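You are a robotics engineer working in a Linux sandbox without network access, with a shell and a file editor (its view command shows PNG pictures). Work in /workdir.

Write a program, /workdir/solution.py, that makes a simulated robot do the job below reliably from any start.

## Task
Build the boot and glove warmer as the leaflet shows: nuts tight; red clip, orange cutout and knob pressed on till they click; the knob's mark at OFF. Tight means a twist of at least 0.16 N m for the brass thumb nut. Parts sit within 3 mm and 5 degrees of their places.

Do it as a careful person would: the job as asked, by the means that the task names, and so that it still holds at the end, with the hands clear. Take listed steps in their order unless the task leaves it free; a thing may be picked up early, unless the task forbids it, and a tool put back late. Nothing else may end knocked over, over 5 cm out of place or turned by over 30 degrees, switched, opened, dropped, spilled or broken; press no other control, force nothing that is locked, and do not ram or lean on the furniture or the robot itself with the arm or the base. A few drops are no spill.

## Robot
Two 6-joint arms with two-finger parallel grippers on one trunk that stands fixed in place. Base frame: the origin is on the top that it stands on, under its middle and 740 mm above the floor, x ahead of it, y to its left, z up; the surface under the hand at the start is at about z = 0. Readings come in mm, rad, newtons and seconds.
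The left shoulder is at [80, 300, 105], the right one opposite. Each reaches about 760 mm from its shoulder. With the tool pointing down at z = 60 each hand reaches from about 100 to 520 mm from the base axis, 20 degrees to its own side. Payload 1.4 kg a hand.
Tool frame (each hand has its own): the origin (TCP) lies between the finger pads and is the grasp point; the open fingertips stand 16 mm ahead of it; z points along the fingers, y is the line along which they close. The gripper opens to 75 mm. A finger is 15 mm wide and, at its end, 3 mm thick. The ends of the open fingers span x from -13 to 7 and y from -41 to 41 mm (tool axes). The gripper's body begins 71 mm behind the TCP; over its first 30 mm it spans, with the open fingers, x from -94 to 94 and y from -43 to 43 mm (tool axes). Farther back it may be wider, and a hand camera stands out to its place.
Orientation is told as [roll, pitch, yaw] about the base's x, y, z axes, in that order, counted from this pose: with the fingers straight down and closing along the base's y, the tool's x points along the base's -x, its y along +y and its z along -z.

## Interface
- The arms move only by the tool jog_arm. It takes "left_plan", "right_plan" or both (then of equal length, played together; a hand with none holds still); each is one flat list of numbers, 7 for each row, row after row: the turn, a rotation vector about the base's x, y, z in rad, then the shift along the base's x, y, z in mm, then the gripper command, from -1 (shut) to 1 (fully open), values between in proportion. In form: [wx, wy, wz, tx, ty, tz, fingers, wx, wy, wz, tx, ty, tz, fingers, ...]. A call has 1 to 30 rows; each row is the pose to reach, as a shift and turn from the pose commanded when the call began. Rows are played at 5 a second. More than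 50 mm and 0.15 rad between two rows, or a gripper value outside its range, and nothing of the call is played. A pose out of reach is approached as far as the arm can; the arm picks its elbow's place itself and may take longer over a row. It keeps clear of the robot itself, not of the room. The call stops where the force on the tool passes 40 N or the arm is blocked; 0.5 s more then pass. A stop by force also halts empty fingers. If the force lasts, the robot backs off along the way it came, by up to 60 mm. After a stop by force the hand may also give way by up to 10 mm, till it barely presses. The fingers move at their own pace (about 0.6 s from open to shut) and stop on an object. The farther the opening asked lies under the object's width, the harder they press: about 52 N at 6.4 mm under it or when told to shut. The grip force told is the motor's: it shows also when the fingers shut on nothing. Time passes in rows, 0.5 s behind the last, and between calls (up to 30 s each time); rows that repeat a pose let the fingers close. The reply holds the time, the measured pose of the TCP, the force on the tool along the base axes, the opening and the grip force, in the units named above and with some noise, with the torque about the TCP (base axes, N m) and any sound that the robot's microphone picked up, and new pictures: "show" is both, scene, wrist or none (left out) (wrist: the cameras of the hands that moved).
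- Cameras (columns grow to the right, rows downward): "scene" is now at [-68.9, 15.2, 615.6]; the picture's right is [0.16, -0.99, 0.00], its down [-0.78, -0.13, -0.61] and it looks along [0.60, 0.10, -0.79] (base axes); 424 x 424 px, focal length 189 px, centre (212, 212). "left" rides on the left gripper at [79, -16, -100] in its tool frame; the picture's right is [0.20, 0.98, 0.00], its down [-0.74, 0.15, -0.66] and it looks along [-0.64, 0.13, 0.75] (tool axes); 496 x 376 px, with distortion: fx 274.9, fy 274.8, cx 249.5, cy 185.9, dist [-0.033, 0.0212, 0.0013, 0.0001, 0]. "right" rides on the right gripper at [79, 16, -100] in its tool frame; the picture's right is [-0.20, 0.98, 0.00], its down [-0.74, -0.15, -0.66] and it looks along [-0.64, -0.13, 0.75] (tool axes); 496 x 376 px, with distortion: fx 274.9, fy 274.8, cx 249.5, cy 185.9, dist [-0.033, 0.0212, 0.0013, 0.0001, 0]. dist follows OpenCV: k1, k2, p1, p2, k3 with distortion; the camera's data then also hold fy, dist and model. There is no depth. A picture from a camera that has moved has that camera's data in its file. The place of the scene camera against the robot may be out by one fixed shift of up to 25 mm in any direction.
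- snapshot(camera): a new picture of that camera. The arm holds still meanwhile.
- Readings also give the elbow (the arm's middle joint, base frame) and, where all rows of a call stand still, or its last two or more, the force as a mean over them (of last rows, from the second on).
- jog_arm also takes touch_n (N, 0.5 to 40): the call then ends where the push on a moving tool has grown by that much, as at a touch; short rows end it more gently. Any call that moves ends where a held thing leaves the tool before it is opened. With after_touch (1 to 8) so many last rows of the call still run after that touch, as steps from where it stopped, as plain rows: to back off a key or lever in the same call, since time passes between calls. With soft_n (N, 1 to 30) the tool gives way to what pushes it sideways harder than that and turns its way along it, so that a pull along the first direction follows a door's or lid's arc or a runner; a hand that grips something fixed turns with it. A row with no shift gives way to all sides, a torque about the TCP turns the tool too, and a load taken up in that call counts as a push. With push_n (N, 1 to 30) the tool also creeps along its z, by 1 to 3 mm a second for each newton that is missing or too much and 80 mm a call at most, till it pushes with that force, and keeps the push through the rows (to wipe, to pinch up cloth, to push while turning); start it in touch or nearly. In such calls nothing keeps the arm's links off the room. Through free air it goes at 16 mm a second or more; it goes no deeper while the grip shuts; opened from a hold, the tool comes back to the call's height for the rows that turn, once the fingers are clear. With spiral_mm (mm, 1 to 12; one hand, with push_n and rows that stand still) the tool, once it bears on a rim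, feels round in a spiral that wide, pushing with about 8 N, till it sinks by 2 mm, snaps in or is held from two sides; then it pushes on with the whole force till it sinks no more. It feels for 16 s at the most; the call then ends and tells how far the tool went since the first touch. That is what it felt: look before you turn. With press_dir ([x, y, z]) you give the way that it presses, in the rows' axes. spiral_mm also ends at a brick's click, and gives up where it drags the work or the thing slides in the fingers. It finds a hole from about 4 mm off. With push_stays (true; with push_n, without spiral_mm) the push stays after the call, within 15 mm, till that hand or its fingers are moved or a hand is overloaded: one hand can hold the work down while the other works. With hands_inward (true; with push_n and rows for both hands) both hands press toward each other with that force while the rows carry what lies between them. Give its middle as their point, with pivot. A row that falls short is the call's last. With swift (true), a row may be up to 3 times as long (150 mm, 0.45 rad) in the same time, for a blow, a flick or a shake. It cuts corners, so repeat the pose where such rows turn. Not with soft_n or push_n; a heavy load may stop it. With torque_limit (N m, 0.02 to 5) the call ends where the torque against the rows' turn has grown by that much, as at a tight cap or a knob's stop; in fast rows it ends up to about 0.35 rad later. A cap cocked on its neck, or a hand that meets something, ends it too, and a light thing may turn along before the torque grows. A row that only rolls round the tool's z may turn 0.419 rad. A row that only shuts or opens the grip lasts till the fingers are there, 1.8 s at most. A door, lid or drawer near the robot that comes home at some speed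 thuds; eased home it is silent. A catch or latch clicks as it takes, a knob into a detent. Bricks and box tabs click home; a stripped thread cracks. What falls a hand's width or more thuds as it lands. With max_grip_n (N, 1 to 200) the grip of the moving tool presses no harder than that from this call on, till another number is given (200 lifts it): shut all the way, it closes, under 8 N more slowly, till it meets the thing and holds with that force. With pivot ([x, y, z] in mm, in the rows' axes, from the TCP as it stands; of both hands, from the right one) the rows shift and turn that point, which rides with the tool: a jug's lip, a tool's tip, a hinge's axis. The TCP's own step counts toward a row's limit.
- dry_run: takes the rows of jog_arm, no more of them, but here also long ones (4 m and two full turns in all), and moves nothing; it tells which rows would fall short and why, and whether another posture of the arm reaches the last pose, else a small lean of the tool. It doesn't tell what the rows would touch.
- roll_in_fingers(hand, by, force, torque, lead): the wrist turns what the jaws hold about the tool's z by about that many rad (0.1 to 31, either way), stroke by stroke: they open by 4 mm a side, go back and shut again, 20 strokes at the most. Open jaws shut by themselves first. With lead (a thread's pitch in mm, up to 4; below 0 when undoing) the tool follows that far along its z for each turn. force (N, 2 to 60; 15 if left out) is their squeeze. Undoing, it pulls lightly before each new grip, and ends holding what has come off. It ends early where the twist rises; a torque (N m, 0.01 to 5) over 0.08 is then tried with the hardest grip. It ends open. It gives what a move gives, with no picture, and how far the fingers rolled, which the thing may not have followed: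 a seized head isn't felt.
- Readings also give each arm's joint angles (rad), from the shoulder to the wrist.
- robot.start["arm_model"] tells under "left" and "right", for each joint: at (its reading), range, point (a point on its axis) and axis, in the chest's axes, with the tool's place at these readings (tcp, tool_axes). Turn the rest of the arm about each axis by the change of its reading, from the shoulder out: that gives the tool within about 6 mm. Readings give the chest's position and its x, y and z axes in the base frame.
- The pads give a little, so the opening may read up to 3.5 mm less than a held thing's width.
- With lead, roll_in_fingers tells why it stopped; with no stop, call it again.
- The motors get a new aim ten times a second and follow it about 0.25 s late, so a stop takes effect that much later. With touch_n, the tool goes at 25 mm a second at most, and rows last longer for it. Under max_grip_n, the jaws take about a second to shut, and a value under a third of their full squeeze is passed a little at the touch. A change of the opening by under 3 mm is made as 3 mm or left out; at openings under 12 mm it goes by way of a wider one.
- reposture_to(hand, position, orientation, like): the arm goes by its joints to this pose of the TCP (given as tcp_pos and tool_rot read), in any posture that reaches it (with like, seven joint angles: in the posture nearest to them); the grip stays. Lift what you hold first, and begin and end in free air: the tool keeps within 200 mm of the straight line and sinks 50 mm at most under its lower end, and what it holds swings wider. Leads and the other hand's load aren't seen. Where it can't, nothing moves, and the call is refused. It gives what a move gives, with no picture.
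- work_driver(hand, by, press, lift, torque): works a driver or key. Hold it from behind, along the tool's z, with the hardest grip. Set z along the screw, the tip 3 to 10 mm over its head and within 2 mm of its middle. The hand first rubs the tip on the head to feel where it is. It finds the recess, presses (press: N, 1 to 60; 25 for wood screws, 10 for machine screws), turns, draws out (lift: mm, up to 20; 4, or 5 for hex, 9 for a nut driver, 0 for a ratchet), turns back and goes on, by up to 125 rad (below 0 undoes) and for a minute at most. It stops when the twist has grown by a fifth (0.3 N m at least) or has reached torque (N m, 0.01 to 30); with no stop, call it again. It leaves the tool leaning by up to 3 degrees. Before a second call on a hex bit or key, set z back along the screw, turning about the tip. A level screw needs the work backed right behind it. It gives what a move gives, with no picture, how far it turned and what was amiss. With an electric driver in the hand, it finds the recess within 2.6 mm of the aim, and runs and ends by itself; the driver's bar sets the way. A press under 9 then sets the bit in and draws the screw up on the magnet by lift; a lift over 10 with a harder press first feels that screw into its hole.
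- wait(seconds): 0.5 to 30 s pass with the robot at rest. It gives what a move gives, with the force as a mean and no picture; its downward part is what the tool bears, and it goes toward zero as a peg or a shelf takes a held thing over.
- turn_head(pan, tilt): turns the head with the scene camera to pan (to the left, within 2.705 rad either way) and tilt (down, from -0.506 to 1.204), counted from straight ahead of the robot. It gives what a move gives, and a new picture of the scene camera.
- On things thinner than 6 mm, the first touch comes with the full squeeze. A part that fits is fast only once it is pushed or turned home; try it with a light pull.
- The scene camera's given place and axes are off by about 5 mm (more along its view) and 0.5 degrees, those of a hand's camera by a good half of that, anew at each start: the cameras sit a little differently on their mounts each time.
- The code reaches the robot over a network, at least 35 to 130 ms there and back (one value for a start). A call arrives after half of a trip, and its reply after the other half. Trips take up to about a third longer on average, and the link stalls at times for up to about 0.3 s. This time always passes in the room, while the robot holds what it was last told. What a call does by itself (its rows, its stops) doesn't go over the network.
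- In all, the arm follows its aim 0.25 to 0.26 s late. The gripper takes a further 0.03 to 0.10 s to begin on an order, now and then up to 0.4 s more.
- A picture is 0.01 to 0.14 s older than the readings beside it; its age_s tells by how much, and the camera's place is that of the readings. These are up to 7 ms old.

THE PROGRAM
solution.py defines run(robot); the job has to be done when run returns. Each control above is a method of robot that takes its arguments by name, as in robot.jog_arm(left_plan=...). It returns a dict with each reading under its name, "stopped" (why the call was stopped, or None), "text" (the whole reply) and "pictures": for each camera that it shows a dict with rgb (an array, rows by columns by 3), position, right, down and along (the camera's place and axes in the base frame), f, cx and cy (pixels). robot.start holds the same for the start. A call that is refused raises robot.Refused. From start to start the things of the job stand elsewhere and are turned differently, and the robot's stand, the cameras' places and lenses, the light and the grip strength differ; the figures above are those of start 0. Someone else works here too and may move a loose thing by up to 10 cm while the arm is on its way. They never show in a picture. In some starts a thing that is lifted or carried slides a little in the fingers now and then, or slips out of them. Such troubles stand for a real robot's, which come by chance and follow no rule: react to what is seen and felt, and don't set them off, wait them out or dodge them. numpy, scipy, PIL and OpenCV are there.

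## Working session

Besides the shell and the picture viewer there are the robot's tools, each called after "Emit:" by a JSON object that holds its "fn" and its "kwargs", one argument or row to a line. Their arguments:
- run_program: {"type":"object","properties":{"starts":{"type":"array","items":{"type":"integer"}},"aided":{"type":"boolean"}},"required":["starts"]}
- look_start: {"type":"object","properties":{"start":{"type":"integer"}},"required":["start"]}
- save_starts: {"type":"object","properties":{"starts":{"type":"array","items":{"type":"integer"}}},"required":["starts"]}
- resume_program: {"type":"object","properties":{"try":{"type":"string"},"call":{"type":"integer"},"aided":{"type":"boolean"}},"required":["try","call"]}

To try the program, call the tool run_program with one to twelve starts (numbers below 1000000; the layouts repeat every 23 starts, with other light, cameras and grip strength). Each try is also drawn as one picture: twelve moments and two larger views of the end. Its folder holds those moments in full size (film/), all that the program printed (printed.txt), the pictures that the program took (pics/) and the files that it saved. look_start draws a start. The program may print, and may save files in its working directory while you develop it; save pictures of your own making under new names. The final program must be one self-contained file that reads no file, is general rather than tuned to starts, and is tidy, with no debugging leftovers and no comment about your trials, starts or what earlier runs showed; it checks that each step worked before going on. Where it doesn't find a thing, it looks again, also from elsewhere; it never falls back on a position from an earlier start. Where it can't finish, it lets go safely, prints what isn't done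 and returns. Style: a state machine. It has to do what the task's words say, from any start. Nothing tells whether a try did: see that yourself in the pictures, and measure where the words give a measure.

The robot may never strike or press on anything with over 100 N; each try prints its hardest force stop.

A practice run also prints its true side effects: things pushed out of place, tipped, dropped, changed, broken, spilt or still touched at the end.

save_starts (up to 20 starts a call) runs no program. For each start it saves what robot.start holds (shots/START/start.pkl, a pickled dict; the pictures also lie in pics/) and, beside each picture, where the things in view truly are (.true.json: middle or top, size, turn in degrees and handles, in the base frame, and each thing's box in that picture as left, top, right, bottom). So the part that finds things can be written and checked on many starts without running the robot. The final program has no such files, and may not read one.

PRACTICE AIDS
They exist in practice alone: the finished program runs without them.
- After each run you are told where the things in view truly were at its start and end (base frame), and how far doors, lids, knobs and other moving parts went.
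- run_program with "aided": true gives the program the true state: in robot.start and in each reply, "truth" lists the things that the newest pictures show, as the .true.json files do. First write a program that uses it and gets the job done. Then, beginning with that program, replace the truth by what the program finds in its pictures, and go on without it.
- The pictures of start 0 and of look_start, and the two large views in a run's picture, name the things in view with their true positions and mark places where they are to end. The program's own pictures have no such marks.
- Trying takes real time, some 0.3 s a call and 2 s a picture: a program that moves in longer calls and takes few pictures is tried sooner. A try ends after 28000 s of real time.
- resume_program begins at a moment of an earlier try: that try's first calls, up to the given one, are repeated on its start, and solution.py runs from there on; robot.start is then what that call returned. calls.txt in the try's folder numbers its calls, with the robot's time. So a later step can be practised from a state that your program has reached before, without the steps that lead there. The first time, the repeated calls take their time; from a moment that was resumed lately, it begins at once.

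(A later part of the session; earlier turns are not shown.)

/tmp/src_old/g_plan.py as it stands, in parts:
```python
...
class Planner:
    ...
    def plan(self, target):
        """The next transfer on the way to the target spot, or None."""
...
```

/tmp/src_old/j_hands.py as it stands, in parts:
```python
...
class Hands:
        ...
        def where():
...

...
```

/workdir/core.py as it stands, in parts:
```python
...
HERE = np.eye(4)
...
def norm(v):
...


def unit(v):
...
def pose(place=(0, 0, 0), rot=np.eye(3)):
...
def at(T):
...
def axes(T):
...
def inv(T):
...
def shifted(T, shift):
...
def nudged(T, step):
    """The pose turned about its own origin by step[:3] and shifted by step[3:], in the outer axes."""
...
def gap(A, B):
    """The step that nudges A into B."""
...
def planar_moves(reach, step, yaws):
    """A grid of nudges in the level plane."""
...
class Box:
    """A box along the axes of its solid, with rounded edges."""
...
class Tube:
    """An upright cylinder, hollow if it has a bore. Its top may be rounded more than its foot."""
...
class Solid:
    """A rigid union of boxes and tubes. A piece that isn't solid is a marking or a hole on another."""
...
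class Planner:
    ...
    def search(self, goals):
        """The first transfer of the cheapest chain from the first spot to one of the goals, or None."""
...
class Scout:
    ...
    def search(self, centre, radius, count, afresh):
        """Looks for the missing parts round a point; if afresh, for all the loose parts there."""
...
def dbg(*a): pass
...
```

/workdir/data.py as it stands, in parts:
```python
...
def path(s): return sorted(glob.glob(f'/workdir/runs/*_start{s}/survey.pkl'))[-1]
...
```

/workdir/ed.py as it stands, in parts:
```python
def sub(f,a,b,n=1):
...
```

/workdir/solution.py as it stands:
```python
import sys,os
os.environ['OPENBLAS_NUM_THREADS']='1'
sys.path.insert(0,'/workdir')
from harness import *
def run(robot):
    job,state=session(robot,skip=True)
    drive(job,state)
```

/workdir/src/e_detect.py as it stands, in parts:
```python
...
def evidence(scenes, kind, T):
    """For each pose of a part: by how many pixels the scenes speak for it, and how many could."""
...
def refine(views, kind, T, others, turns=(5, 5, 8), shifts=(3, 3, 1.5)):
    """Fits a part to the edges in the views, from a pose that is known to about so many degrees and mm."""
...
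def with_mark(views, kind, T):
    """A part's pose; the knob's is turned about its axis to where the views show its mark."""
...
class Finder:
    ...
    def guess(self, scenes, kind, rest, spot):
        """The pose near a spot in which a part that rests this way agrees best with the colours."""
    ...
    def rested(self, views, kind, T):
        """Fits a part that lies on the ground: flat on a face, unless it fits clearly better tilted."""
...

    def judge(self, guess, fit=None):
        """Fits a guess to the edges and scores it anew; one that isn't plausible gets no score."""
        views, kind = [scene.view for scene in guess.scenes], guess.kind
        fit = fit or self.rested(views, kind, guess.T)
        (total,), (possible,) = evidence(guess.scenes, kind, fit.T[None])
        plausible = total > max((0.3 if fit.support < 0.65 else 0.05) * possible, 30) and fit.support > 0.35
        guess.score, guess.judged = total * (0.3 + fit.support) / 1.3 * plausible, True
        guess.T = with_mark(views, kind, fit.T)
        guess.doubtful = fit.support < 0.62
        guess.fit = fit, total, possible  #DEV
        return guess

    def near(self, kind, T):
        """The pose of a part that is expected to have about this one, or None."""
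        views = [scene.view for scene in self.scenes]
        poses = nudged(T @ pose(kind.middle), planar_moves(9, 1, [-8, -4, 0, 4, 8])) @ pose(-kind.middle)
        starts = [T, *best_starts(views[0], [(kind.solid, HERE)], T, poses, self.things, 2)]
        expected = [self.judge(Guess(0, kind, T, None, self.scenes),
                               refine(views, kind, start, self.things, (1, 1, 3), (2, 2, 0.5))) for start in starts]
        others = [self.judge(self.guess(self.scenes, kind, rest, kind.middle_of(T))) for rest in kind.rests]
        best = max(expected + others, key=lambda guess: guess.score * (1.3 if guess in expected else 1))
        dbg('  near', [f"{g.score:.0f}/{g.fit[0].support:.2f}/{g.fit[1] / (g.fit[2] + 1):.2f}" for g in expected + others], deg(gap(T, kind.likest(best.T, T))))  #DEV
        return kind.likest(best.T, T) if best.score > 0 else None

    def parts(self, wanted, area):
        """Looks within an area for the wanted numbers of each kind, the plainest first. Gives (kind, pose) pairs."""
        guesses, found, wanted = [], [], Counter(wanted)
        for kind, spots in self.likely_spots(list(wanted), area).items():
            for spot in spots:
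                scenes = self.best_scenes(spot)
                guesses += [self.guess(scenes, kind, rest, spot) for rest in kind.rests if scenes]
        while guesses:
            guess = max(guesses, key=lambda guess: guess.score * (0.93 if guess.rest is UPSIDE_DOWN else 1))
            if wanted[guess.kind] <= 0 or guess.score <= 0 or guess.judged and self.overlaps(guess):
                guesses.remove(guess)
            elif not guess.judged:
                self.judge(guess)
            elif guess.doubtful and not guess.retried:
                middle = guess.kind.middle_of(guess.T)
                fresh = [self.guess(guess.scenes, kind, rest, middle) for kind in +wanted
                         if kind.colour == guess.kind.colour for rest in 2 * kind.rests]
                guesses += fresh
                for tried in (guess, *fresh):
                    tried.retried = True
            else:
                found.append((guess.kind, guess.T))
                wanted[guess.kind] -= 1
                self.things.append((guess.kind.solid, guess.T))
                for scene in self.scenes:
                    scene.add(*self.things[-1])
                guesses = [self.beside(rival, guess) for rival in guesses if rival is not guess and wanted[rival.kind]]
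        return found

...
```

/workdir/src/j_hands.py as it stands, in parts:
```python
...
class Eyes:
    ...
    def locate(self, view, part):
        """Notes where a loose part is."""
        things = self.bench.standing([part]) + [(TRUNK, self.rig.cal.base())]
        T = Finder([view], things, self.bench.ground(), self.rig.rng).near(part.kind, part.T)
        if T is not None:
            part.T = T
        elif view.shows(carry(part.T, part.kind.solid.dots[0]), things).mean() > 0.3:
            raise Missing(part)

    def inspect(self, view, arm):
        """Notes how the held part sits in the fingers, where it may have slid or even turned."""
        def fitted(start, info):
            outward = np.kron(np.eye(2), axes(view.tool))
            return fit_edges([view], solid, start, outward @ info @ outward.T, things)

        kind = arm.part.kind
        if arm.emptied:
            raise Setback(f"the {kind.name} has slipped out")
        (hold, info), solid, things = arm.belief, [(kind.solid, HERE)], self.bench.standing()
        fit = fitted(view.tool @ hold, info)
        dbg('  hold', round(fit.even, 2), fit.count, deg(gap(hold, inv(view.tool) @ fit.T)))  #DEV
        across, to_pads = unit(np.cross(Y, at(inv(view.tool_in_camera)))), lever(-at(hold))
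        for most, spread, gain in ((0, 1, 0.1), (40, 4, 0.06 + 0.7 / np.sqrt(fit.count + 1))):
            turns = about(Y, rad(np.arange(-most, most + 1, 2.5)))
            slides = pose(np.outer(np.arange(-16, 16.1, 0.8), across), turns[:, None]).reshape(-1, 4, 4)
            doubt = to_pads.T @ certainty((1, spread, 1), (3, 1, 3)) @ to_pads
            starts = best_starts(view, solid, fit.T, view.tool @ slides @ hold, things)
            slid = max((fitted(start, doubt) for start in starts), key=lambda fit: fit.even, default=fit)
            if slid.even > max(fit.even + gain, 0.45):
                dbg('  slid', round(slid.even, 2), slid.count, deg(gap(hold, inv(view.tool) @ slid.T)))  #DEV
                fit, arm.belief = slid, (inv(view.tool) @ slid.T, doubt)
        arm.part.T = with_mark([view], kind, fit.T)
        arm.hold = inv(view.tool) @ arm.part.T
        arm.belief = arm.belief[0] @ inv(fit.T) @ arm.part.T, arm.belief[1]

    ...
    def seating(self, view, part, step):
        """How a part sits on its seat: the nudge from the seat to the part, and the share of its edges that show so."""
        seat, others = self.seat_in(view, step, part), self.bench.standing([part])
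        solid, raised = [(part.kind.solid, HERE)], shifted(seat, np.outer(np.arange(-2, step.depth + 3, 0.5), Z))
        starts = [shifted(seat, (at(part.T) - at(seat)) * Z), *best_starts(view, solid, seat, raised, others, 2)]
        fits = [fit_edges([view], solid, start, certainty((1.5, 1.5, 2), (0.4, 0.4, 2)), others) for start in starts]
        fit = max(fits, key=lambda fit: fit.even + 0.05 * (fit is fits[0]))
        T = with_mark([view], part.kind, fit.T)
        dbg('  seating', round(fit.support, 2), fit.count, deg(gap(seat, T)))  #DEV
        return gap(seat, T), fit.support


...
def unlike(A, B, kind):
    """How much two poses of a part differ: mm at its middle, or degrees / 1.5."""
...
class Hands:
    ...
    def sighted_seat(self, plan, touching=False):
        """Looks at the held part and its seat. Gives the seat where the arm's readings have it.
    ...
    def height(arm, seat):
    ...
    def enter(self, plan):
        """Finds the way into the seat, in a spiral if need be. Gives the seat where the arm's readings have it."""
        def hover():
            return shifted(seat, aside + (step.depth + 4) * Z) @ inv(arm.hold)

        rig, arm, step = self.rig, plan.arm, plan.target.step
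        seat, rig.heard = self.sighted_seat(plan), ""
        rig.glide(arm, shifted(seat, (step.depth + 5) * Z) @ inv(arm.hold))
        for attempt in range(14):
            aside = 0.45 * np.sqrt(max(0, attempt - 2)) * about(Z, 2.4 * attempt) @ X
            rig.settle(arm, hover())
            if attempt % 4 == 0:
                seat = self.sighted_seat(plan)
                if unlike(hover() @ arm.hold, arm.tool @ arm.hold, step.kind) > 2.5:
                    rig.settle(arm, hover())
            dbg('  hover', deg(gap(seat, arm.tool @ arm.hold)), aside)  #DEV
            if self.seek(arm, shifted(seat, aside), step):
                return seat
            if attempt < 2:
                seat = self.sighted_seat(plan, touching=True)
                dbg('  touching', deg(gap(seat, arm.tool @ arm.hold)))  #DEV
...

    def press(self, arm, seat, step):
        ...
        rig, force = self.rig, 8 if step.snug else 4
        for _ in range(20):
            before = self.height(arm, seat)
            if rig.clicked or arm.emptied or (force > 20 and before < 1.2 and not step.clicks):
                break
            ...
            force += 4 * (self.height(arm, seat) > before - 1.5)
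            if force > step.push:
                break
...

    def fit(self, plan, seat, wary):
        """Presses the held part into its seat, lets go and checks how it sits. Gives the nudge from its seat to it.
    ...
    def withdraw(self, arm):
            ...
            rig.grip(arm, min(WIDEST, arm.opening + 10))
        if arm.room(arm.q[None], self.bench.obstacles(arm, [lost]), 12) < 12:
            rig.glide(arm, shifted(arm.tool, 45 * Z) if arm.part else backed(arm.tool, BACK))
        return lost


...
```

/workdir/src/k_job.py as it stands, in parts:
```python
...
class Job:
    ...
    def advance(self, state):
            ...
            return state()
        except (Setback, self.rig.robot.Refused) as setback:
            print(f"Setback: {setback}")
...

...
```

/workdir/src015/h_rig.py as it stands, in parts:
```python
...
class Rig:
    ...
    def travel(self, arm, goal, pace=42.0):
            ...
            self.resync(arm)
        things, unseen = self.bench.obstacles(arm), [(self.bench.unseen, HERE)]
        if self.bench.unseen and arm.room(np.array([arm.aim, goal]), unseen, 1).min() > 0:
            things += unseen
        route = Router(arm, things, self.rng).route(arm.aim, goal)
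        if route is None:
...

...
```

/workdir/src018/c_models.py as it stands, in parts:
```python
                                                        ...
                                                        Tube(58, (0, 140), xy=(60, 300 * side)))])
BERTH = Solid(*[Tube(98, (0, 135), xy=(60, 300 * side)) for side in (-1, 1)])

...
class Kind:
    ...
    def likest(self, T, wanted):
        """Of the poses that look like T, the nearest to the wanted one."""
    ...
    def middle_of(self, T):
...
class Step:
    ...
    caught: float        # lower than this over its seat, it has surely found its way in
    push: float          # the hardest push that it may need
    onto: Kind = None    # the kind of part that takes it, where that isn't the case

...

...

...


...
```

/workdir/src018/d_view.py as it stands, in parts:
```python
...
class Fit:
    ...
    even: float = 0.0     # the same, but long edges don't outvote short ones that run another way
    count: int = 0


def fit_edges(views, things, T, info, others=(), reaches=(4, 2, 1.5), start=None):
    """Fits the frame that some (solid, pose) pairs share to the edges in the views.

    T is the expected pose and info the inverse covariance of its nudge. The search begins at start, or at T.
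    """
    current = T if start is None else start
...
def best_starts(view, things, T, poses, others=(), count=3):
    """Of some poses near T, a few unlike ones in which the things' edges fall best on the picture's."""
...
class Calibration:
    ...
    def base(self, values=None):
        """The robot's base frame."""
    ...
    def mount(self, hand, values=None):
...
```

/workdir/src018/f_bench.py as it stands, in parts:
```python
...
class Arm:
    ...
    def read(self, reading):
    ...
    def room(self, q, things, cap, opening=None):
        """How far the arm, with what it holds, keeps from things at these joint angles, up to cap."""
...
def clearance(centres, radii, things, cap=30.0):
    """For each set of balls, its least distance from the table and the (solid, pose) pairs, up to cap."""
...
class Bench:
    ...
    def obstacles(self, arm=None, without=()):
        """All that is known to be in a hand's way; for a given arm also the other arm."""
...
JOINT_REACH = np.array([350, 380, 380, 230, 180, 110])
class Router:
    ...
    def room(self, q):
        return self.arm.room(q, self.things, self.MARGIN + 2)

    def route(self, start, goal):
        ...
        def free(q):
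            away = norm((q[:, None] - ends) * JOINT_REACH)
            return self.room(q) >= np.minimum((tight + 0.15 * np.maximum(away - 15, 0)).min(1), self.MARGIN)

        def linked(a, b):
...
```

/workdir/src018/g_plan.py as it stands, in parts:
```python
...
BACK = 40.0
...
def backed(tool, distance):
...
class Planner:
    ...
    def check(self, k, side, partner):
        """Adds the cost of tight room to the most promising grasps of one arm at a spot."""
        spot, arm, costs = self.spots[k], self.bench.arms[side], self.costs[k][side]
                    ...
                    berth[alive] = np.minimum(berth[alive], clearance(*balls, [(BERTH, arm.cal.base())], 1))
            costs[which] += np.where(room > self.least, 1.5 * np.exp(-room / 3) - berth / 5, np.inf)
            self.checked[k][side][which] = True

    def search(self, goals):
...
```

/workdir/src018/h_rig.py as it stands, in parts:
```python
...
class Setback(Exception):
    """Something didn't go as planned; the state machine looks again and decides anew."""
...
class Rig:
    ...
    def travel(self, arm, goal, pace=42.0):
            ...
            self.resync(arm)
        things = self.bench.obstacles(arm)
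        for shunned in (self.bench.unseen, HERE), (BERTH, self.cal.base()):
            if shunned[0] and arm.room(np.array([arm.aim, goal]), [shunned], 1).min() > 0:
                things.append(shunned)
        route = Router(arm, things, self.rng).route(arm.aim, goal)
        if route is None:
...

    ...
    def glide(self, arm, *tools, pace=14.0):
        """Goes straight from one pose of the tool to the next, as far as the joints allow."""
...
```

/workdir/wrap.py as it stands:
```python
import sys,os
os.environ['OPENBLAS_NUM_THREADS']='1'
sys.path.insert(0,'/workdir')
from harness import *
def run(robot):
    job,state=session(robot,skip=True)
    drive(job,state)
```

```bash
cd /workdir && grep -n -B12 -m1 "STOP" runs/018_start11/log.txt | cut -c1-420; grep -n "STOP" runs/018_start11/log.txt | cut -c1-330 | head -5; grep -h "STOP" runs/01[78]_*/log.txt | cut -c1-200 | sed 's/[0-9.]\+/N/g' | sort | uniq -c | sort -rn | head -20
```

```text
166-  423 dust filter right c9.1 w56 t38>53 [ 102. -483.    6.]>[-205. -270.    0.] hold[-28.  -0.  37.]
167-  433   [view 220]
168-  433   near ['2156/0.73/0.74', '2667/0.82/0.86', '1810/0.61/0.70', '-0/0.15/-0.11', '2553/0.76/0.85', '0/0.31/0.01'] [ 0.2 -0.3 -0.1 -3.7 -1.4 -0.6]
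169-  436   trim [ 0.  -0.1  0.1  0.5 -0.3  0.3]
170-  436   trim [ 0.  -0.1  0.1  0.5 -0.3  0.3]
171-  437   closed 55.1 56 [-0.5 -0.2 -0.   0.5 -1.1 -0.3]
172-  439   [view 225]
173-  439   hold 0.87 79 [ 0.1 -0.5 -0.  -1.4 -0.2 -0.9]
174-  439 == deliver call 225
175-  450   [view 228]
176-  450   hold 0.91 78 [-0.1 -1.6 -0.2 -2.1  0.1 -0.9]
177-  452   down [ 0.1  0.3  0.1 -1.2  0.1 -1.4]
178:  454 STOP ["right hand out of reach, approached as far as the arm can: row 2 (row 2: the arm would meet the robot's body; short by 3.0 mm and 0.0 rad)", "right joints allow a turn about the tool's z of: [0.175, 0.0]"] [ 2.2 -0.2  2.7  0.8 -0.9  1.4] [ 2.  -0.2  2.7  0.6 -0.9  1.6]
178:  454 STOP ["right hand out of reach, approached as far as the arm can: row 2 (row 2: the arm would meet the robot's body; short by 3.0 mm and 0.0 rad)", "right joints allow a turn about the tool's z of: [0.175, 0.0]"] [ 2.2 -0.2  2.7  0.8 -0.9  1.4] [ 2.  -0.2  2.7  0.6 -0.9  1.6]
180:  455 STOP ["right hand out of reach, approached as far as the arm can: row 1 (row 1: the arm would meet the robot's body; short by 8.0 mm and 0.017 rad)", "right joints allow a turn about the tool's z of: [0.175, 0.0]"] [ 2.2 -0.2  2.6  1.  -0.8  1.3] [ 2.  -0.2  2.7  0.6 -0.9  1.6]
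182:  456 STOP ["right hand out of reach, approached as far as the arm can: row 1 (row 1: the arm would meet the robot's body; short by 9.0 mm and 0.017 rad)", "right joints allow a turn about the tool's z of: [0.175, 0.0]"] [ 2.2 -0.2  2.6  1.  -0.8  1.3] [ 2.  -0.2  2.7  0.6 -0.9  1.6]
184:  457 STOP ["right hand out of reach, approached as far as the arm can: row 1 (row 1: the arm would meet the robot's body; short by 10.0 mm and 0.017 rad)", "right joints allow a turn about the tool's z of: [0.175, 0.0]"] [ 2.2 -0.2  2.6  1.  -0.8  1.3] [ 2.  -0.2  2.7  0.6 -0.9  1.6]
186:  458 STOP ["right hand out of reach, approached as far as the arm can: row 1 (row 1: the arm would meet the robot's body; short by 10.0 mm and 0.017 rad)", "right joints allow a turn about the tool's z of: [0.175, 0.0]"] [ 2.3 -0.2  2.6  1.  -0.8  1.3] [ 2.  -0.2  2.7  0.6 -0.9  1.6]
     10   N STOP ["right hand out of reach, approached as far as the arm can: row N (row N: the arm would meet the robot's body; short by N mm and N rad)", "right joints allow a turn about the tool's 
      7  N STOP ["left joints allow a turn about the tool's z of: [N, -N]", 'stopped in row N (left hand): the torque grew by the amount asked; the commanded pose is now the measured one'] [-N  
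      6   N STOP ["right hand out of reach, approached as far as the arm can: row N (row N: the arm would meet the robot's body; short by N mm and N rad)", "right joints allow a turn about the tool's
      3   N STOP ["right hand out of reach, approached as far as the arm can: row N (row N: the arm would meet the robot's body; short by N mm and N rad)", "right joints allow a turn about the tool's z 
      3   N STOP ["left joints allow a turn about the tool's z of: [N, -N]", 'stopped in row N (left hand): the torque grew by the amount asked; the commanded pose is now the measured one'] [-N  
      2  N STOP ["right joints allow a turn about the tool's z of: [N, -N]", 'stopped in row N (right hand): the torque grew by the amount asked; the commanded pose is now the measured one'] [ N 
      2  N STOP ["left joints allow a turn about the tool's z of: [N, -N]", 'stopped in row N (left hand): the torque grew by the amount asked; the commanded pose is now the measured one'] [-N  N
      2   N STOP ["left joints allow a turn about the tool's z of: [N, -N]", 'stopped in row N (left hand): the torque grew by the amount asked; the commanded pose is now the measured one'] [-N -N
      2   N STOP ["left joints allow a turn about the tool's z of: [N, -N]", 'stopped in row N (left hand): the torque grew by the amount asked; the commanded pose is now the measured one'] [-N -
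      2   N STOP ["left joints allow a turn about the tool's z of: [N, -N]", 'stopped in row N (left hand): the held thing left the tool; the commanded pose is now the measured one'] [-N  N  N
      1  N STOP ["right joints allow a turn about the tool's z of: [N, -N]", 'stopped in row N (right hand): the torque grew by the amount asked; the commanded pose is now the measured one'] [N N
      1  N STOP ["right joints allow a turn about the tool's z of: [N, -N]", 'stopped in row N (right hand): the torque grew by the amount asked; the commanded pose is now the measured one'] [-N
      1  N STOP ["right joints allow a turn about the tool's z of: [N, -N]", 'stopped in row N (right hand): the torque grew by the amount asked; the commanded pose is now the measured one'] [ N
      1   N STOP ['left hand out of reach, approached as far as the arm can: row N (row N: joint N at its end (N is at the shoulder); short by N mm and N rad)', "left joints allow a turn about the t
      1   N STOP ["right joints allow a turn about the tool's z of: [N, -N]", 'stopped in row N (right hand): the torque grew by the amount asked; the commanded pose is now the measured one'] [N N
      1   N STOP ["right hand out of reach, approached as far as the arm can: row N (row N: the arm would meet the robot's body; short by N mm and N rad)", "right joints allow a turn about the tool's z
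      1   N STOP ["right hand out of reach, approached as far as the arm can: row N (row N: the arm would meet the robot's body; short by N mm and N rad)", "right joints allow a turn about the tool'
      1   N STOP ["left joints allow a turn about the tool's z of: [N, -N]", 'stopped in row N (left hand): the held thing left the tool; the commanded pose is now the measured one'] [ N -N  N 
      1   N STOP ["left joints allow a turn about the tool's z of: [N, -N]", 'stopped in row N (left hand): the held thing left the tool; the commanded pose is now the measured one'] [ N  -N  N 
```

```bash
cd /workdir && python3 - <<'E'
import re,glob
for f in sorted(glob.glob('runs/018_*/log.txt'))[:7]:
    seq=[]
    for l in open(f):
        m=re.search(r'push (\d+) \[(.*?)\]',l)
        if m: seq.append(f"{m.group(1)}:{m.group(2).split()[-1]}")
        m=re.search(r'eased \[(.*?)\]',l)
        if m: seq.append('e'+m.group(1).split()[-1])
        m=re.search(r'seating (\S+) \d+ \[(.*?)\]',l)
        if m: seq.append('s'+m.group(2).split()[-1])
        if l.startswith('Fitted') or l.startswith('Setback'):
            if 'pipe' in l and seq: print(f[9:17],l[:24].strip(),' '.join(seq))
            seq=[]
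E
```

```text
start0/l Fitted the short pipe. 8:3.3 12:-1.5 12:-1.9 16:-2.1 20:-2.7 e0.2 s0.
start0/l Fitted the short pipe. 8:5.3 12:-0.2 12:-2. 12:-2. 16:-2.4 20:-3.4 e0. s0.
start0/l Fitted the long pipe. 8:0.8 12:-2.1 12:-2. 16:-2.5 20:-3.3 e0.3 s0.1
start0/l Fitted the long pipe. 8:9. 12:1.8 12:-2.8 12:-2.8 16:-4. 20:-6.5 20:-5.1 e0.6 s0.5
start10/ Fitted the short pipe. 8:0.5 12:-1.6 12:-1.4 16:-1.8 20:-2.2 e-0.5 s-1.2
start10/ Fitted the short pipe. 8:7.4 12:4.9 12:3.8 16:-1.1 16:-1.3 20:-1.8 e0.5 s0.3
start10/ Setback: the long pipe d 8:8.3 12:6.8 12:5.6 16:-2.1 16:-3.4 20:-4.2 e0.6 s12.
start10/ Fitted the long pipe. 8:-1.2 8:-1.2 12:-1.5 16:-2.6 20:-3.2 e-0.2 s-0.3
start10/ Fitted the long pipe. 8:3.7 12:-1.3 12:-1.7 16:-2.1 20:-3.3 e-0.1 s-0.7
start12/ Fitted the short pipe. 8:4.5 12:2. 12:-0.8 12:-2.1 16:-2.3 20:-2.6 e-0.9 s-0.6
start12/ Fitted the short pipe. 8:4.2 12:1.9 12:-0.1 12:-0.5 16:-1.4 20:-2. e0.1 s-0.2
start12/ Fitted the long pipe. 8:11.8 12:10.2 12:9.9 16:4.5 16:-0.3 16:-2.3 16:-2.4 20:-3.3 e-0.3 s-0.3
start12/ Fitted the long pipe. 8:2.8 12:-1.6 12:-1.9 16:-2.7 20:-3. e-0. s-0.4
start13/ Fitted the short pipe. 8:2.5 12:-0.9 12:-0.9 16:-1.3 20:-1.9 e-0.2 s-0.3
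start13/ Fitted the short pipe. 8:11.7 12:10.7 16:5.1 16:-0. 16:-0.3 20:-0.7 e1.2 s0.3
start13/ Fitted the long pipe. 8:3.7 12:0.2 12:-1.7 12:-1.5 16:-2.4 20:-4. 20:-3.3 e-0.2 s0.2
start13/ Fitted the long pipe. 8:9.5 12:8.4 16:4.2 16:-0.6 16:-3.6 16:-4.4 20:-5.6 e-0.5 s-0.7
start16/ Fitted the short pipe. 8:9.5 12:8.8 16:5.4 16:1.8 16:-2.1 16:-2. 20:-2.3 e-1. s-0.7
start16/ Fitted the short pipe. 8:-0.2 12:-1.3 16:-1.9 20:-2.4 e0.3 s0.3
start16/ Fitted the long pipe. 8:11.1 12:8.6 12:5.5 12:3.1 12:-0. 12:-1. 16:-1.2 20:-1.9 e0.3 s-0.
start16/ Setback: the long pipe d 8:4.6 12:0.1 12:-2.4 12:-2.4 16:-3.3 20:-4.1 e-0.2 s16.7
start16/ Fitted the long pipe. 8:-1. 12:-1.4 16:-1.9 20:-3.3 e0.2 s-0.6
start19/ Fitted the short pipe. 8:12.1 12:11.2 16:8.7 16:5.1 16:2.7 16:0.6 16:-1.2 16:-1.9 20:-2.4 e-0.5 s-0.3
start19/ Fitted the short pipe. 8:6.9 12:4.4 12:2. 12:-1. 12:-1.1 16:-1.7 20:-2. e0.6 s-0.4
start19/ Fitted the long pipe. 8:2.9 12:-1.9 12:-1.7 16:-2.6 20:-3.5 e0. s-0.3
start19/ Fitted the long pipe. 8:2.4 12:-3. 12:-3.4 16:-4.4 20:-5.5 e0.3 s-0.1
```

```bash
cd /workdir && cat > /tmp/e.py <<'E'
import sys; sys.path.insert(0,'/workdir')
from ed import sub
# A: berth
sub('c_models.py','''BERTH = Solid(*[Tube(98, (0, 135), xy=(60, 300 * side)) for side in (-1, 1)])''',
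'''BERTH = Solid(*[piece for side in (-1, 1) for piece in (Box((-3, 121), (173 * side, 427 * side), (0, 47)),
                                                        Tube(98, (0, 135), xy=(60, 300 * side)))])''')
sub('f_bench.py','''        return self.arm.room(q, self.things, self.MARGIN + 2)
''','''        """The room at each set of joint angles: from the things, and from the robot's berth."""
        balls, berth = self.arm.balls(q, self.arm.opening, self.arm.load), [(BERTH, self.arm.cal.base())]
        return np.stack([clearance(*balls, things, self.MARGIN + 2) for things in (self.things, berth)], -1)
''')
sub('f_bench.py','''            away = norm((q[:, None] - ends) * JOINT_REACH)
            return self.room(q) >= np.minimum((tight + 0.15 * np.maximum(away - 15, 0)).min(1), self.MARGIN)
''','''            away = norm((q[:, None] - ends) * JOINT_REACH)[..., None]
            return (self.room(q) >= np.minimum((tight + 0.15 * np.maximum(away - 15, 0)).min(1), self.MARGIN)).all(1)
''')
sub('h_rig.py','''        things = self.bench.obstacles(arm)
        for shunned in (self.bench.unseen, HERE), (BERTH, self.cal.base()):
            if shunned[0] and arm.room(np.array([arm.aim, goal]), [shunned], 1).min() > 0:
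                things.append(shunned)
''','''        things, unseen = self.bench.obstacles(arm), [(self.bench.unseen, HERE)]
        if self.bench.unseen and arm.room(np.array([arm.aim, goal]), unseen, 1).min() > 0:
            things += unseen
''')
sub('g_plan.py','''            costs[which] += np.where(room > self.least, 1.5 * np.exp(-room / 3) - berth / 5, np.inf)
            self.checked[k][side][which] = True
''','''            extra = 1.5 * np.exp(-room / 3) - berth / 3 + (0 if spot.step else 2 * self.hidden(arm, spot, tools))
            costs[which] += np.where((room > self.least) & ((berth == 0) | (k == 0)), extra, np.inf)
            self.checked[k][side][which] = True

    def hidden(self, arm, spot, tools):
        """For each grasp, whether something hides the part from the camera as the hand comes up to it."""
        eyes, middle = at(backed(tools, BACK) @ arm.cal.mount(arm.hand)), self.kind.middle_of(spot.T)
        sight = middle + np.linspace(0.1, 0.9, 24)[:, None] * (eyes - middle)[:, None]
        return clearance(sight, np.zeros(24), self.things, 1) < 0
''')
sub('g_plan.py','"""Adds the cost of tight room to the most promising grasps of one arm at a spot."""','"""Adds the costs of tight room and poor sight to the most promising grasps of one arm at a spot."""')
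sub('j_hands.py','''        if arm.room(arm.q[None], self.bench.obstacles(arm, [lost]), 12) < 12:
            rig.glide(arm, shifted(arm.tool, 45 * Z) if arm.part else backed(arm.tool, BACK))
        return lost
''','''        things = self.bench.obstacles(arm, [lost]) + [(BERTH, rig.cal.base())]
        ways = [-BACK * axes(arm.tool) @ Z, 45 * Z, 40 * Z + 30 * unit((at(arm.tool) - arm.root) * [1, 1, 0])]
        for way in ways[bool(arm.part):] if arm.room(arm.q[None], things, 12) < 12 else ():
            with suppress(Stop):
                rig.glide(arm, shifted(arm.tool, way))
                break
        return lost
''')
# B: near
a=open('/workdir/src/e_detect.py').read()
i,j=a.index('    def near(self, kind, T):'),a.index('    def parts(self, wanted, area):')
a=a[:i]+'''    def near(self, kind, T):
        """The pose of a part that is expected to have about this one, or None.

        Edges count for more than colours, which gloss and shade upset. The farther off a pose, the better it must fit.
        """
        views = [scene.view for scene in self.scenes]
        poses = nudged(T @ pose(kind.middle), planar_moves(9, 1, [-8, -4, 0, 4, 8])) @ pose(-kind.middle)
        starts = [T, *best_starts(views[0], [(kind.solid, HERE)], T, poses, self.things, 2)]
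        fits = [refine(views, kind, start, self.things, (1, 1, 3), (2, 2, 0.5)) for start in starts]
        fits += [self.rested(views, kind, self.guess(self.scenes, kind, rest, kind.middle_of(T)).T)
                 for rest in kind.rests]
        total, possible = evidence(self.scenes, kind, np.array([fit.T for fit in fits]))
        merits = np.array([(fit.support + fit.even) / 2 * fit.count / (fit.count + 10) for fit in fits])
        merits += 0.2 * np.clip(total / (possible + 30), 0, 1)
        needed = np.r_[0.5, np.full(len(starts) - 1, 0.6), np.full(len(kind.rests), 0.76)]
        best = np.where(merits > needed, merits - 0.4 * needed, 0).argmax()
        dbg('  near', [f"{f.support:.2f}/{f.count}/{t / (p + 1):.2f}" for f, t, p in zip(fits, total, possible)], best, merits[best].round(2), deg(gap(T, kind.likest(fits[best].T, T))))  #DEV
        return kind.likest(with_mark(views, kind, fits[best].T), T) if merits[best] > needed[best] else None

'''+a[j:]
open('/workdir/src/e_detect.py','w').write(a)
sub('e_detect.py','''    def judge(self, guess, fit=None):''','''    def judge(self, guess):''')
sub('e_detect.py','''        fit = fit or self.rested(views, kind, guess.T)''','''        fit = self.rested(views, kind, guess.T)''')
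sub('e_detect.py','''        guess.fit = fit, total, possible  #DEV
        return guess
''','''        guess.fit = fit, total, possible  #DEV
''')
sub('j_hands.py','things).mean() > 0.3:','things).mean() > 0.45:')
# C
sub('j_hands.py','''            if slid.even > max(fit.even + gain, 0.45):''','''            if slid.even > max(fit.even + gain, 0.45) and slid.weight > fit.weight:''')
sub('d_view.py','''    count: int = 0

''','''    count: int = 0

    @property
    def weight(self):
        """How many more samples lie on edges than chance would have it."""
        return self.count * (self.even - 0.35)

''')
sub('j_hands.py','''        seat, rig.heard = self.sighted_seat(plan), ""
''','''        seat, rig.heard = self.sighted_seat(plan), ""
        if unlike(inv(plan.grasp), arm.hold, step.kind) > 8:
            raise Setback(f"the {step.kind.name} has slid in the fingers")
''')
# D
sub('c_models.py','# the hardest push that it may need','# the hardest push that it is likely to need')
sub('j_hands.py','(force > 20 and before < 1.2 and not step.clicks)','(force > 20 and before < 1 - 0.1 * force and not step.clicks)')
sub('j_hands.py','if force > step.push:','if force > 1.3 * step.push:')
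sub('j_hands.py','for _ in range(20):\n            before = self.height(arm, seat)\n            if rig.clicked','for _ in range(24):\n            before = self.height(arm, seat)\n            if rig.clicked')
# E
sub('j_hands.py','fit.even + 0.05 * (fit is fits[0])','fit.even + 0.1 * (fit is fits[0])')
# G
sub('k_job.py','except (Setback, self.rig.robot.Refused) as setback:','except (Setback, self.rig.robot.Refused, ArithmeticError, ValueError) as setback:')
E
python3 /tmp/e.py && python3 build.py && grep -n "judge(" src/*.py *.py | grep -v "^core" | head; for s in 10 16; do python3 sb.py 018_start$s 3 1 | grep -B3 "doesn't sit" | cut -c1-200; done
```

```text
src/e_detect.py:259:    def judge(self, guess):
src/e_detect.py:301:                self.judge(guess)
d6.py:17:                g=F.guess(F.best_scenes(p),kk,r,p);s0=g.score;F.judge(g);print('   ',kk.name,p,round(s0),round(g.score),round(g.fit[0].support,2),round(g.fit[1]/(g.fit[2]+1),2),kk.middle_of(g.T).round(),round(g.T[2,2],1))
 1415 [view 676] case 0.83 444 [-0.1 -0.3 0.3 -0.1 -0.5 -0.3] sight 0.89 217
 1415 under 0.84 358 [-0.1 0.1 0. -0. 0. 0.1]
 1415 seating 0.66 166 [-0. 0.6 -0. 0.4 -0.3 12. ]
Setback: the long pipe doesn't sit right
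 1692 [view 817] case 0.7 62 [0.1 -0.4 -0.1 1.5 -0.3 -0.5] sight 0.84 46
 1692 under 0.7 49 [0. -0.1 0.1 0. -0.1 -0.1]
 1692 seating 0.75 85 [-0.5 0.7 -0. -0.1 0.2 16.7]
Setback: the long pipe doesn't sit right
```

```bash
cd /workdir && cat p1.py | head -40; cat p4.py | head -30
```

```text
import os;os.environ['OPENBLAS_NUM_THREADS']='1'
from data import *
from fake import Fake
import time,sys
K={k.name:k for k in KIT}
def bench_of(s):
    V,cal,t,o=load(s)
    rig=Rig(Fake(0));rig.cal=cal;rig.bench=b=Bench(cal,rig.arms);b.unseen=None;b.leaflet=find_leaflet(V)
    for a in rig.arms:a.cal=cal
    b.parts=[Part(K[k],T) for k,T in pickle.load(open(f'/tmp/found{s}.pkl','rb'))]
    return b
def tilt(T): return np.degrees(np.arccos(-T[2,2]))
def go(s,verbose):
    b=bench_of(s);t0=time.time();n=0;out=[]
    for step in STEPS:
        line=[]
        for _ in range(5):
            t=time.time()
            plans=[(Planner(b,p).to_seat(step),p) for p in (b.parts if not line else [part]) if p.kind is step.kind and not p.step]
            plans=[x for x in plans if x[0]]
            if not plans: line.append('NONE');part=[p for p in b.parts if p.kind is step.kind and not p.step][0];break
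            plan,part=min(plans,key=lambda x:x[0].cost);n+=1
            line.append(f'{plan.arm.hand[0]} c{plan.cost:.1f} w{plan.width:.0f} t{tilt(plan.source.T@plan.grasp):.0f}>{tilt(plan.target.T@plan.grasp):.0f}'+(f' @{at(plan.target.T)[:2].round()}{"" if abs(plan.target.T[2,2])>.9 else "L"}' if not plan.target.step else '')+(f' {time.time()-t:.1f}s' if verbose else ''))
            part.T=plan.target.T
            if plan.target.step: break
        part.T=step.seat;part.step=step
        if verbose: print(step.kind.name,' | '.join(line),flush=True)
        elif 'NONE' in line or len(line)>2 or float(line[0].split()[1][1:])>11: out.append(step.kind.name+': '+' | '.join(line))
    print(s,n,'transfers',f'{time.time()-t0:.0f}s',*['\n    '+o for o in out],flush=True)
if __name__=='__main__':
    for s in sys.argv[1:]: go(int(s),len(sys.argv)<=3)
from p1 import *
for s,kind in ((4,CUTOUT),(21,CUTOUT),(10,LONG_PIPE),(12,BLUE_NOZZLE),(14,KNOB),(18,KNOB)):
    b=bench_of(s);i=[st.kind for st in STEPS].index(kind)+(kind in(LONG_PIPE,BLUE_NOZZLE))
    job=Job.__new__(Job);job.bench=b;job.setbacks=0
    for st in STEPS[:i]:
        ps=[p for p in b.parts if p.kind is st.kind and not p.step]
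        p=ps[0] if st.kind is not kind else job.plan_loose(ps,st).part
        p.T=st.seat;p.step=st
    for p in b.loose:
        if p.kind is kind:
            base=carry(inv(b.cal.base()),[p.middle])[0];res=[]
            for opt in ((0.8,13),(-.5,8),(-4,8)):
                pl=Planner(b,p,0,*opt).to_seat(STEPS[i]);res.append(pl and f'{opt}: {pl.arm.hand[0]} c{pl.cost:.1f} t{tilt(pl.source.T@pl.grasp):.0f} q{pl.arm.joints(pl.source.T@pl.grasp).round(1)} {pl.target.step is not None}')
            print(s,kind.name,base.round(),'up',p.T[2,2].round(1),'dist',round(min(norm(base[:2]-(60,300*sd)) for sd in(-1,1))),*res,sep='\n    ',flush=True)
```

```bash
cd /workdir && (python3 p1.py 0 1 2 3 4 5 6 7 8 9 10 11 > /tmp/pa.txt 2>&1 & python3 p1.py 12 13 14 15 16 17 18 19 20 21 22 > /tmp/pb.txt 2>&1; wait); cat /tmp/pa.txt /tmp/pb.txt | cut -c1-220
```

```text
0 20 transfers 26s 
    orange cutout: r c15.7 w16 t6>0 @[-132. -488.]L | r c9.6 w16 t37>53 @[-145. -495.] | r c4.3 w16 t15>15
1 20 transfers 28s 
    orange cutout: r c15.4 w16 t7>0 @[ -10. -480.]L | r c9.6 w16 t37>53 @[-190. -165.] | l c4.0 w16 t15>15
2 20 transfers 29s 
    orange cutout: r c16.3 w16 t9>0 @[  20. -330.]L | r c9.7 w16 t37>53 @[-205.  -60.] | l c4.2 w16 t15>15
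3 22 transfers 51s 
    orange cutout: r c16.0 w16 t2>0 @[  12. -272.]L | r c10.1 w16 t37>53 @[-205. -105.] | l c4.1 w16 t15>15 
    dust filter: r c12.4 w56 t0>0 @[ -70. -472.]L | r c8.3 w56 t37>53 @[ -70. -495.] | r c3.5 w12 t8>8
4 19 transfers 16s 
    orange cutout: NONE
5 19 transfers 9s
/workdir/p1.py:12: RuntimeWarning: invalid value encountered in arccos
  def tilt(T): return np.degrees(np.arccos(-T[2,2]))
6 22 transfers 41s 
    orange cutout: r c15.4 w16 t6>0 @[  -2. -347.]L | r c9.5 w16 t37>53 @[-190. -195.] | l c4.1 w16 t15>15
7 21 transfers 33s 
    orange cutout: r c15.5 w16 t2>0 @[ -62. -482.]L | r c9.5 w16 t37>53 @[-190. -225.] | l c4.1 w16 t15>15
8 23 transfers 41s 
    orange cutout: r c16.3 w16 t6>0 @[-198. -257.]L | r c9.4 w16 t37>53 @[-190. -165.] | l c4.0 w16 t15>15
9 20 transfers 21s 
    orange cutout: r c15.5 w16 t6>0 @[ -78. -482.]L | r c9.5 w16 t37>53 @[ -85. -495.] | r c4.2 w16 t8>8
10 19 transfers 36s 
    orange cutout: r c15.4 w16 t8>8 @[-203. -218.]L | r c9.4 w16 t37>53 @[-190. -195.] | l c4.1 w16 t15>15 
    long pipe: NONE
11 22 transfers 44s 
    orange cutout: r c15.3 w16 t5>0 @[-198. -212.]L | r c9.4 w16 t37>53 @[-190. -180.] | l c4.0 w16 t15>15
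/workdir/p1.py:12: RuntimeWarning: invalid value encountered in arccos
  def tilt(T): return np.degrees(np.arccos(-T[2,2]))
12 21 transfers 43s 
    orange cutout: r c14.4 w16 t8>8 @[ -55. -375.]L | r c9.0 w16 t45>45 @[-190. -210.] | l c4.1 w16 t15>15 
    blue nozzle: NONE
13 20 transfers 33s 
    orange cutout: r c15.9 w16 t8>8 @[-203. -218.]L | r c9.3 w16 t37>53 @[-130. -285.] | l c4.3 w16 t15>15
14 21 transfers 34s 
    orange cutout: r c14.9 w16 t2>0 @[-145. -210.]L | r c9.2 w16 t37>53 @[-130. -195.] | l c4.1 w16 t15>15
15 23 transfers 39s 
    orange cutout: r c15.3 w16 t14>0 @[ -40. -480.]L | r c9.5 w16 t37>53 @[-190. -180.] | l c4.0 w16 t15>15
16 21 transfers 39s 
    orange cutout: r c14.9 w16 t5>0 @[ -85. -300.]L | r c9.0 w16 t45>45 @[-190. -210.] | l c4.1 w16 t15>15 
    short pipe: l c13.9 w26 t38>38 @[-145.  315.]L | l c6.0 w26 t45>45
17 20 transfers 15s
18 22 transfers 34s 
    orange cutout: r c14.9 w16 t8>8 @[-205. -195.]L | r c9.2 w16 t37>53 @[-130. -195.] | l c4.3 w16 t15>15 
    knob: r c11.6 w28 t30>30 @[-190. -165.] | l c4.4 w28 t0>0
19 21 transfers 33s 
    orange cutout: r c15.3 w16 t7>0 @[ -40. -480.]L | r c9.6 w16 t37>53 @[-205. -105.] | l c4.1 w16 t15>15
20 21 transfers 34s 
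    orange cutout: r c15.1 w16 t8>8 @[ -70. -360.]L | r c9.1 w16 t45>45 @[-190. -210.] | l c4.0 w16 t15>15
21 18 transfers 15s 
    orange cutout: NONE
22 20 transfers 33s 
    orange cutout: r c14.8 w16 t2>0 @[ -32. -482.]L | r c9.6 w16 t37>53 @[-190. -165.] | l c4.1 w16 t15>15
```

```bash
cd /workdir && cp wrap.py solution.py && rm -rf src019 && cp -r src src019 && df -h /workdir | tail -1 && du -sh runs
```

```text
/dev/vda        252G  6.0G   76G   8% /
4.4G	runs
```

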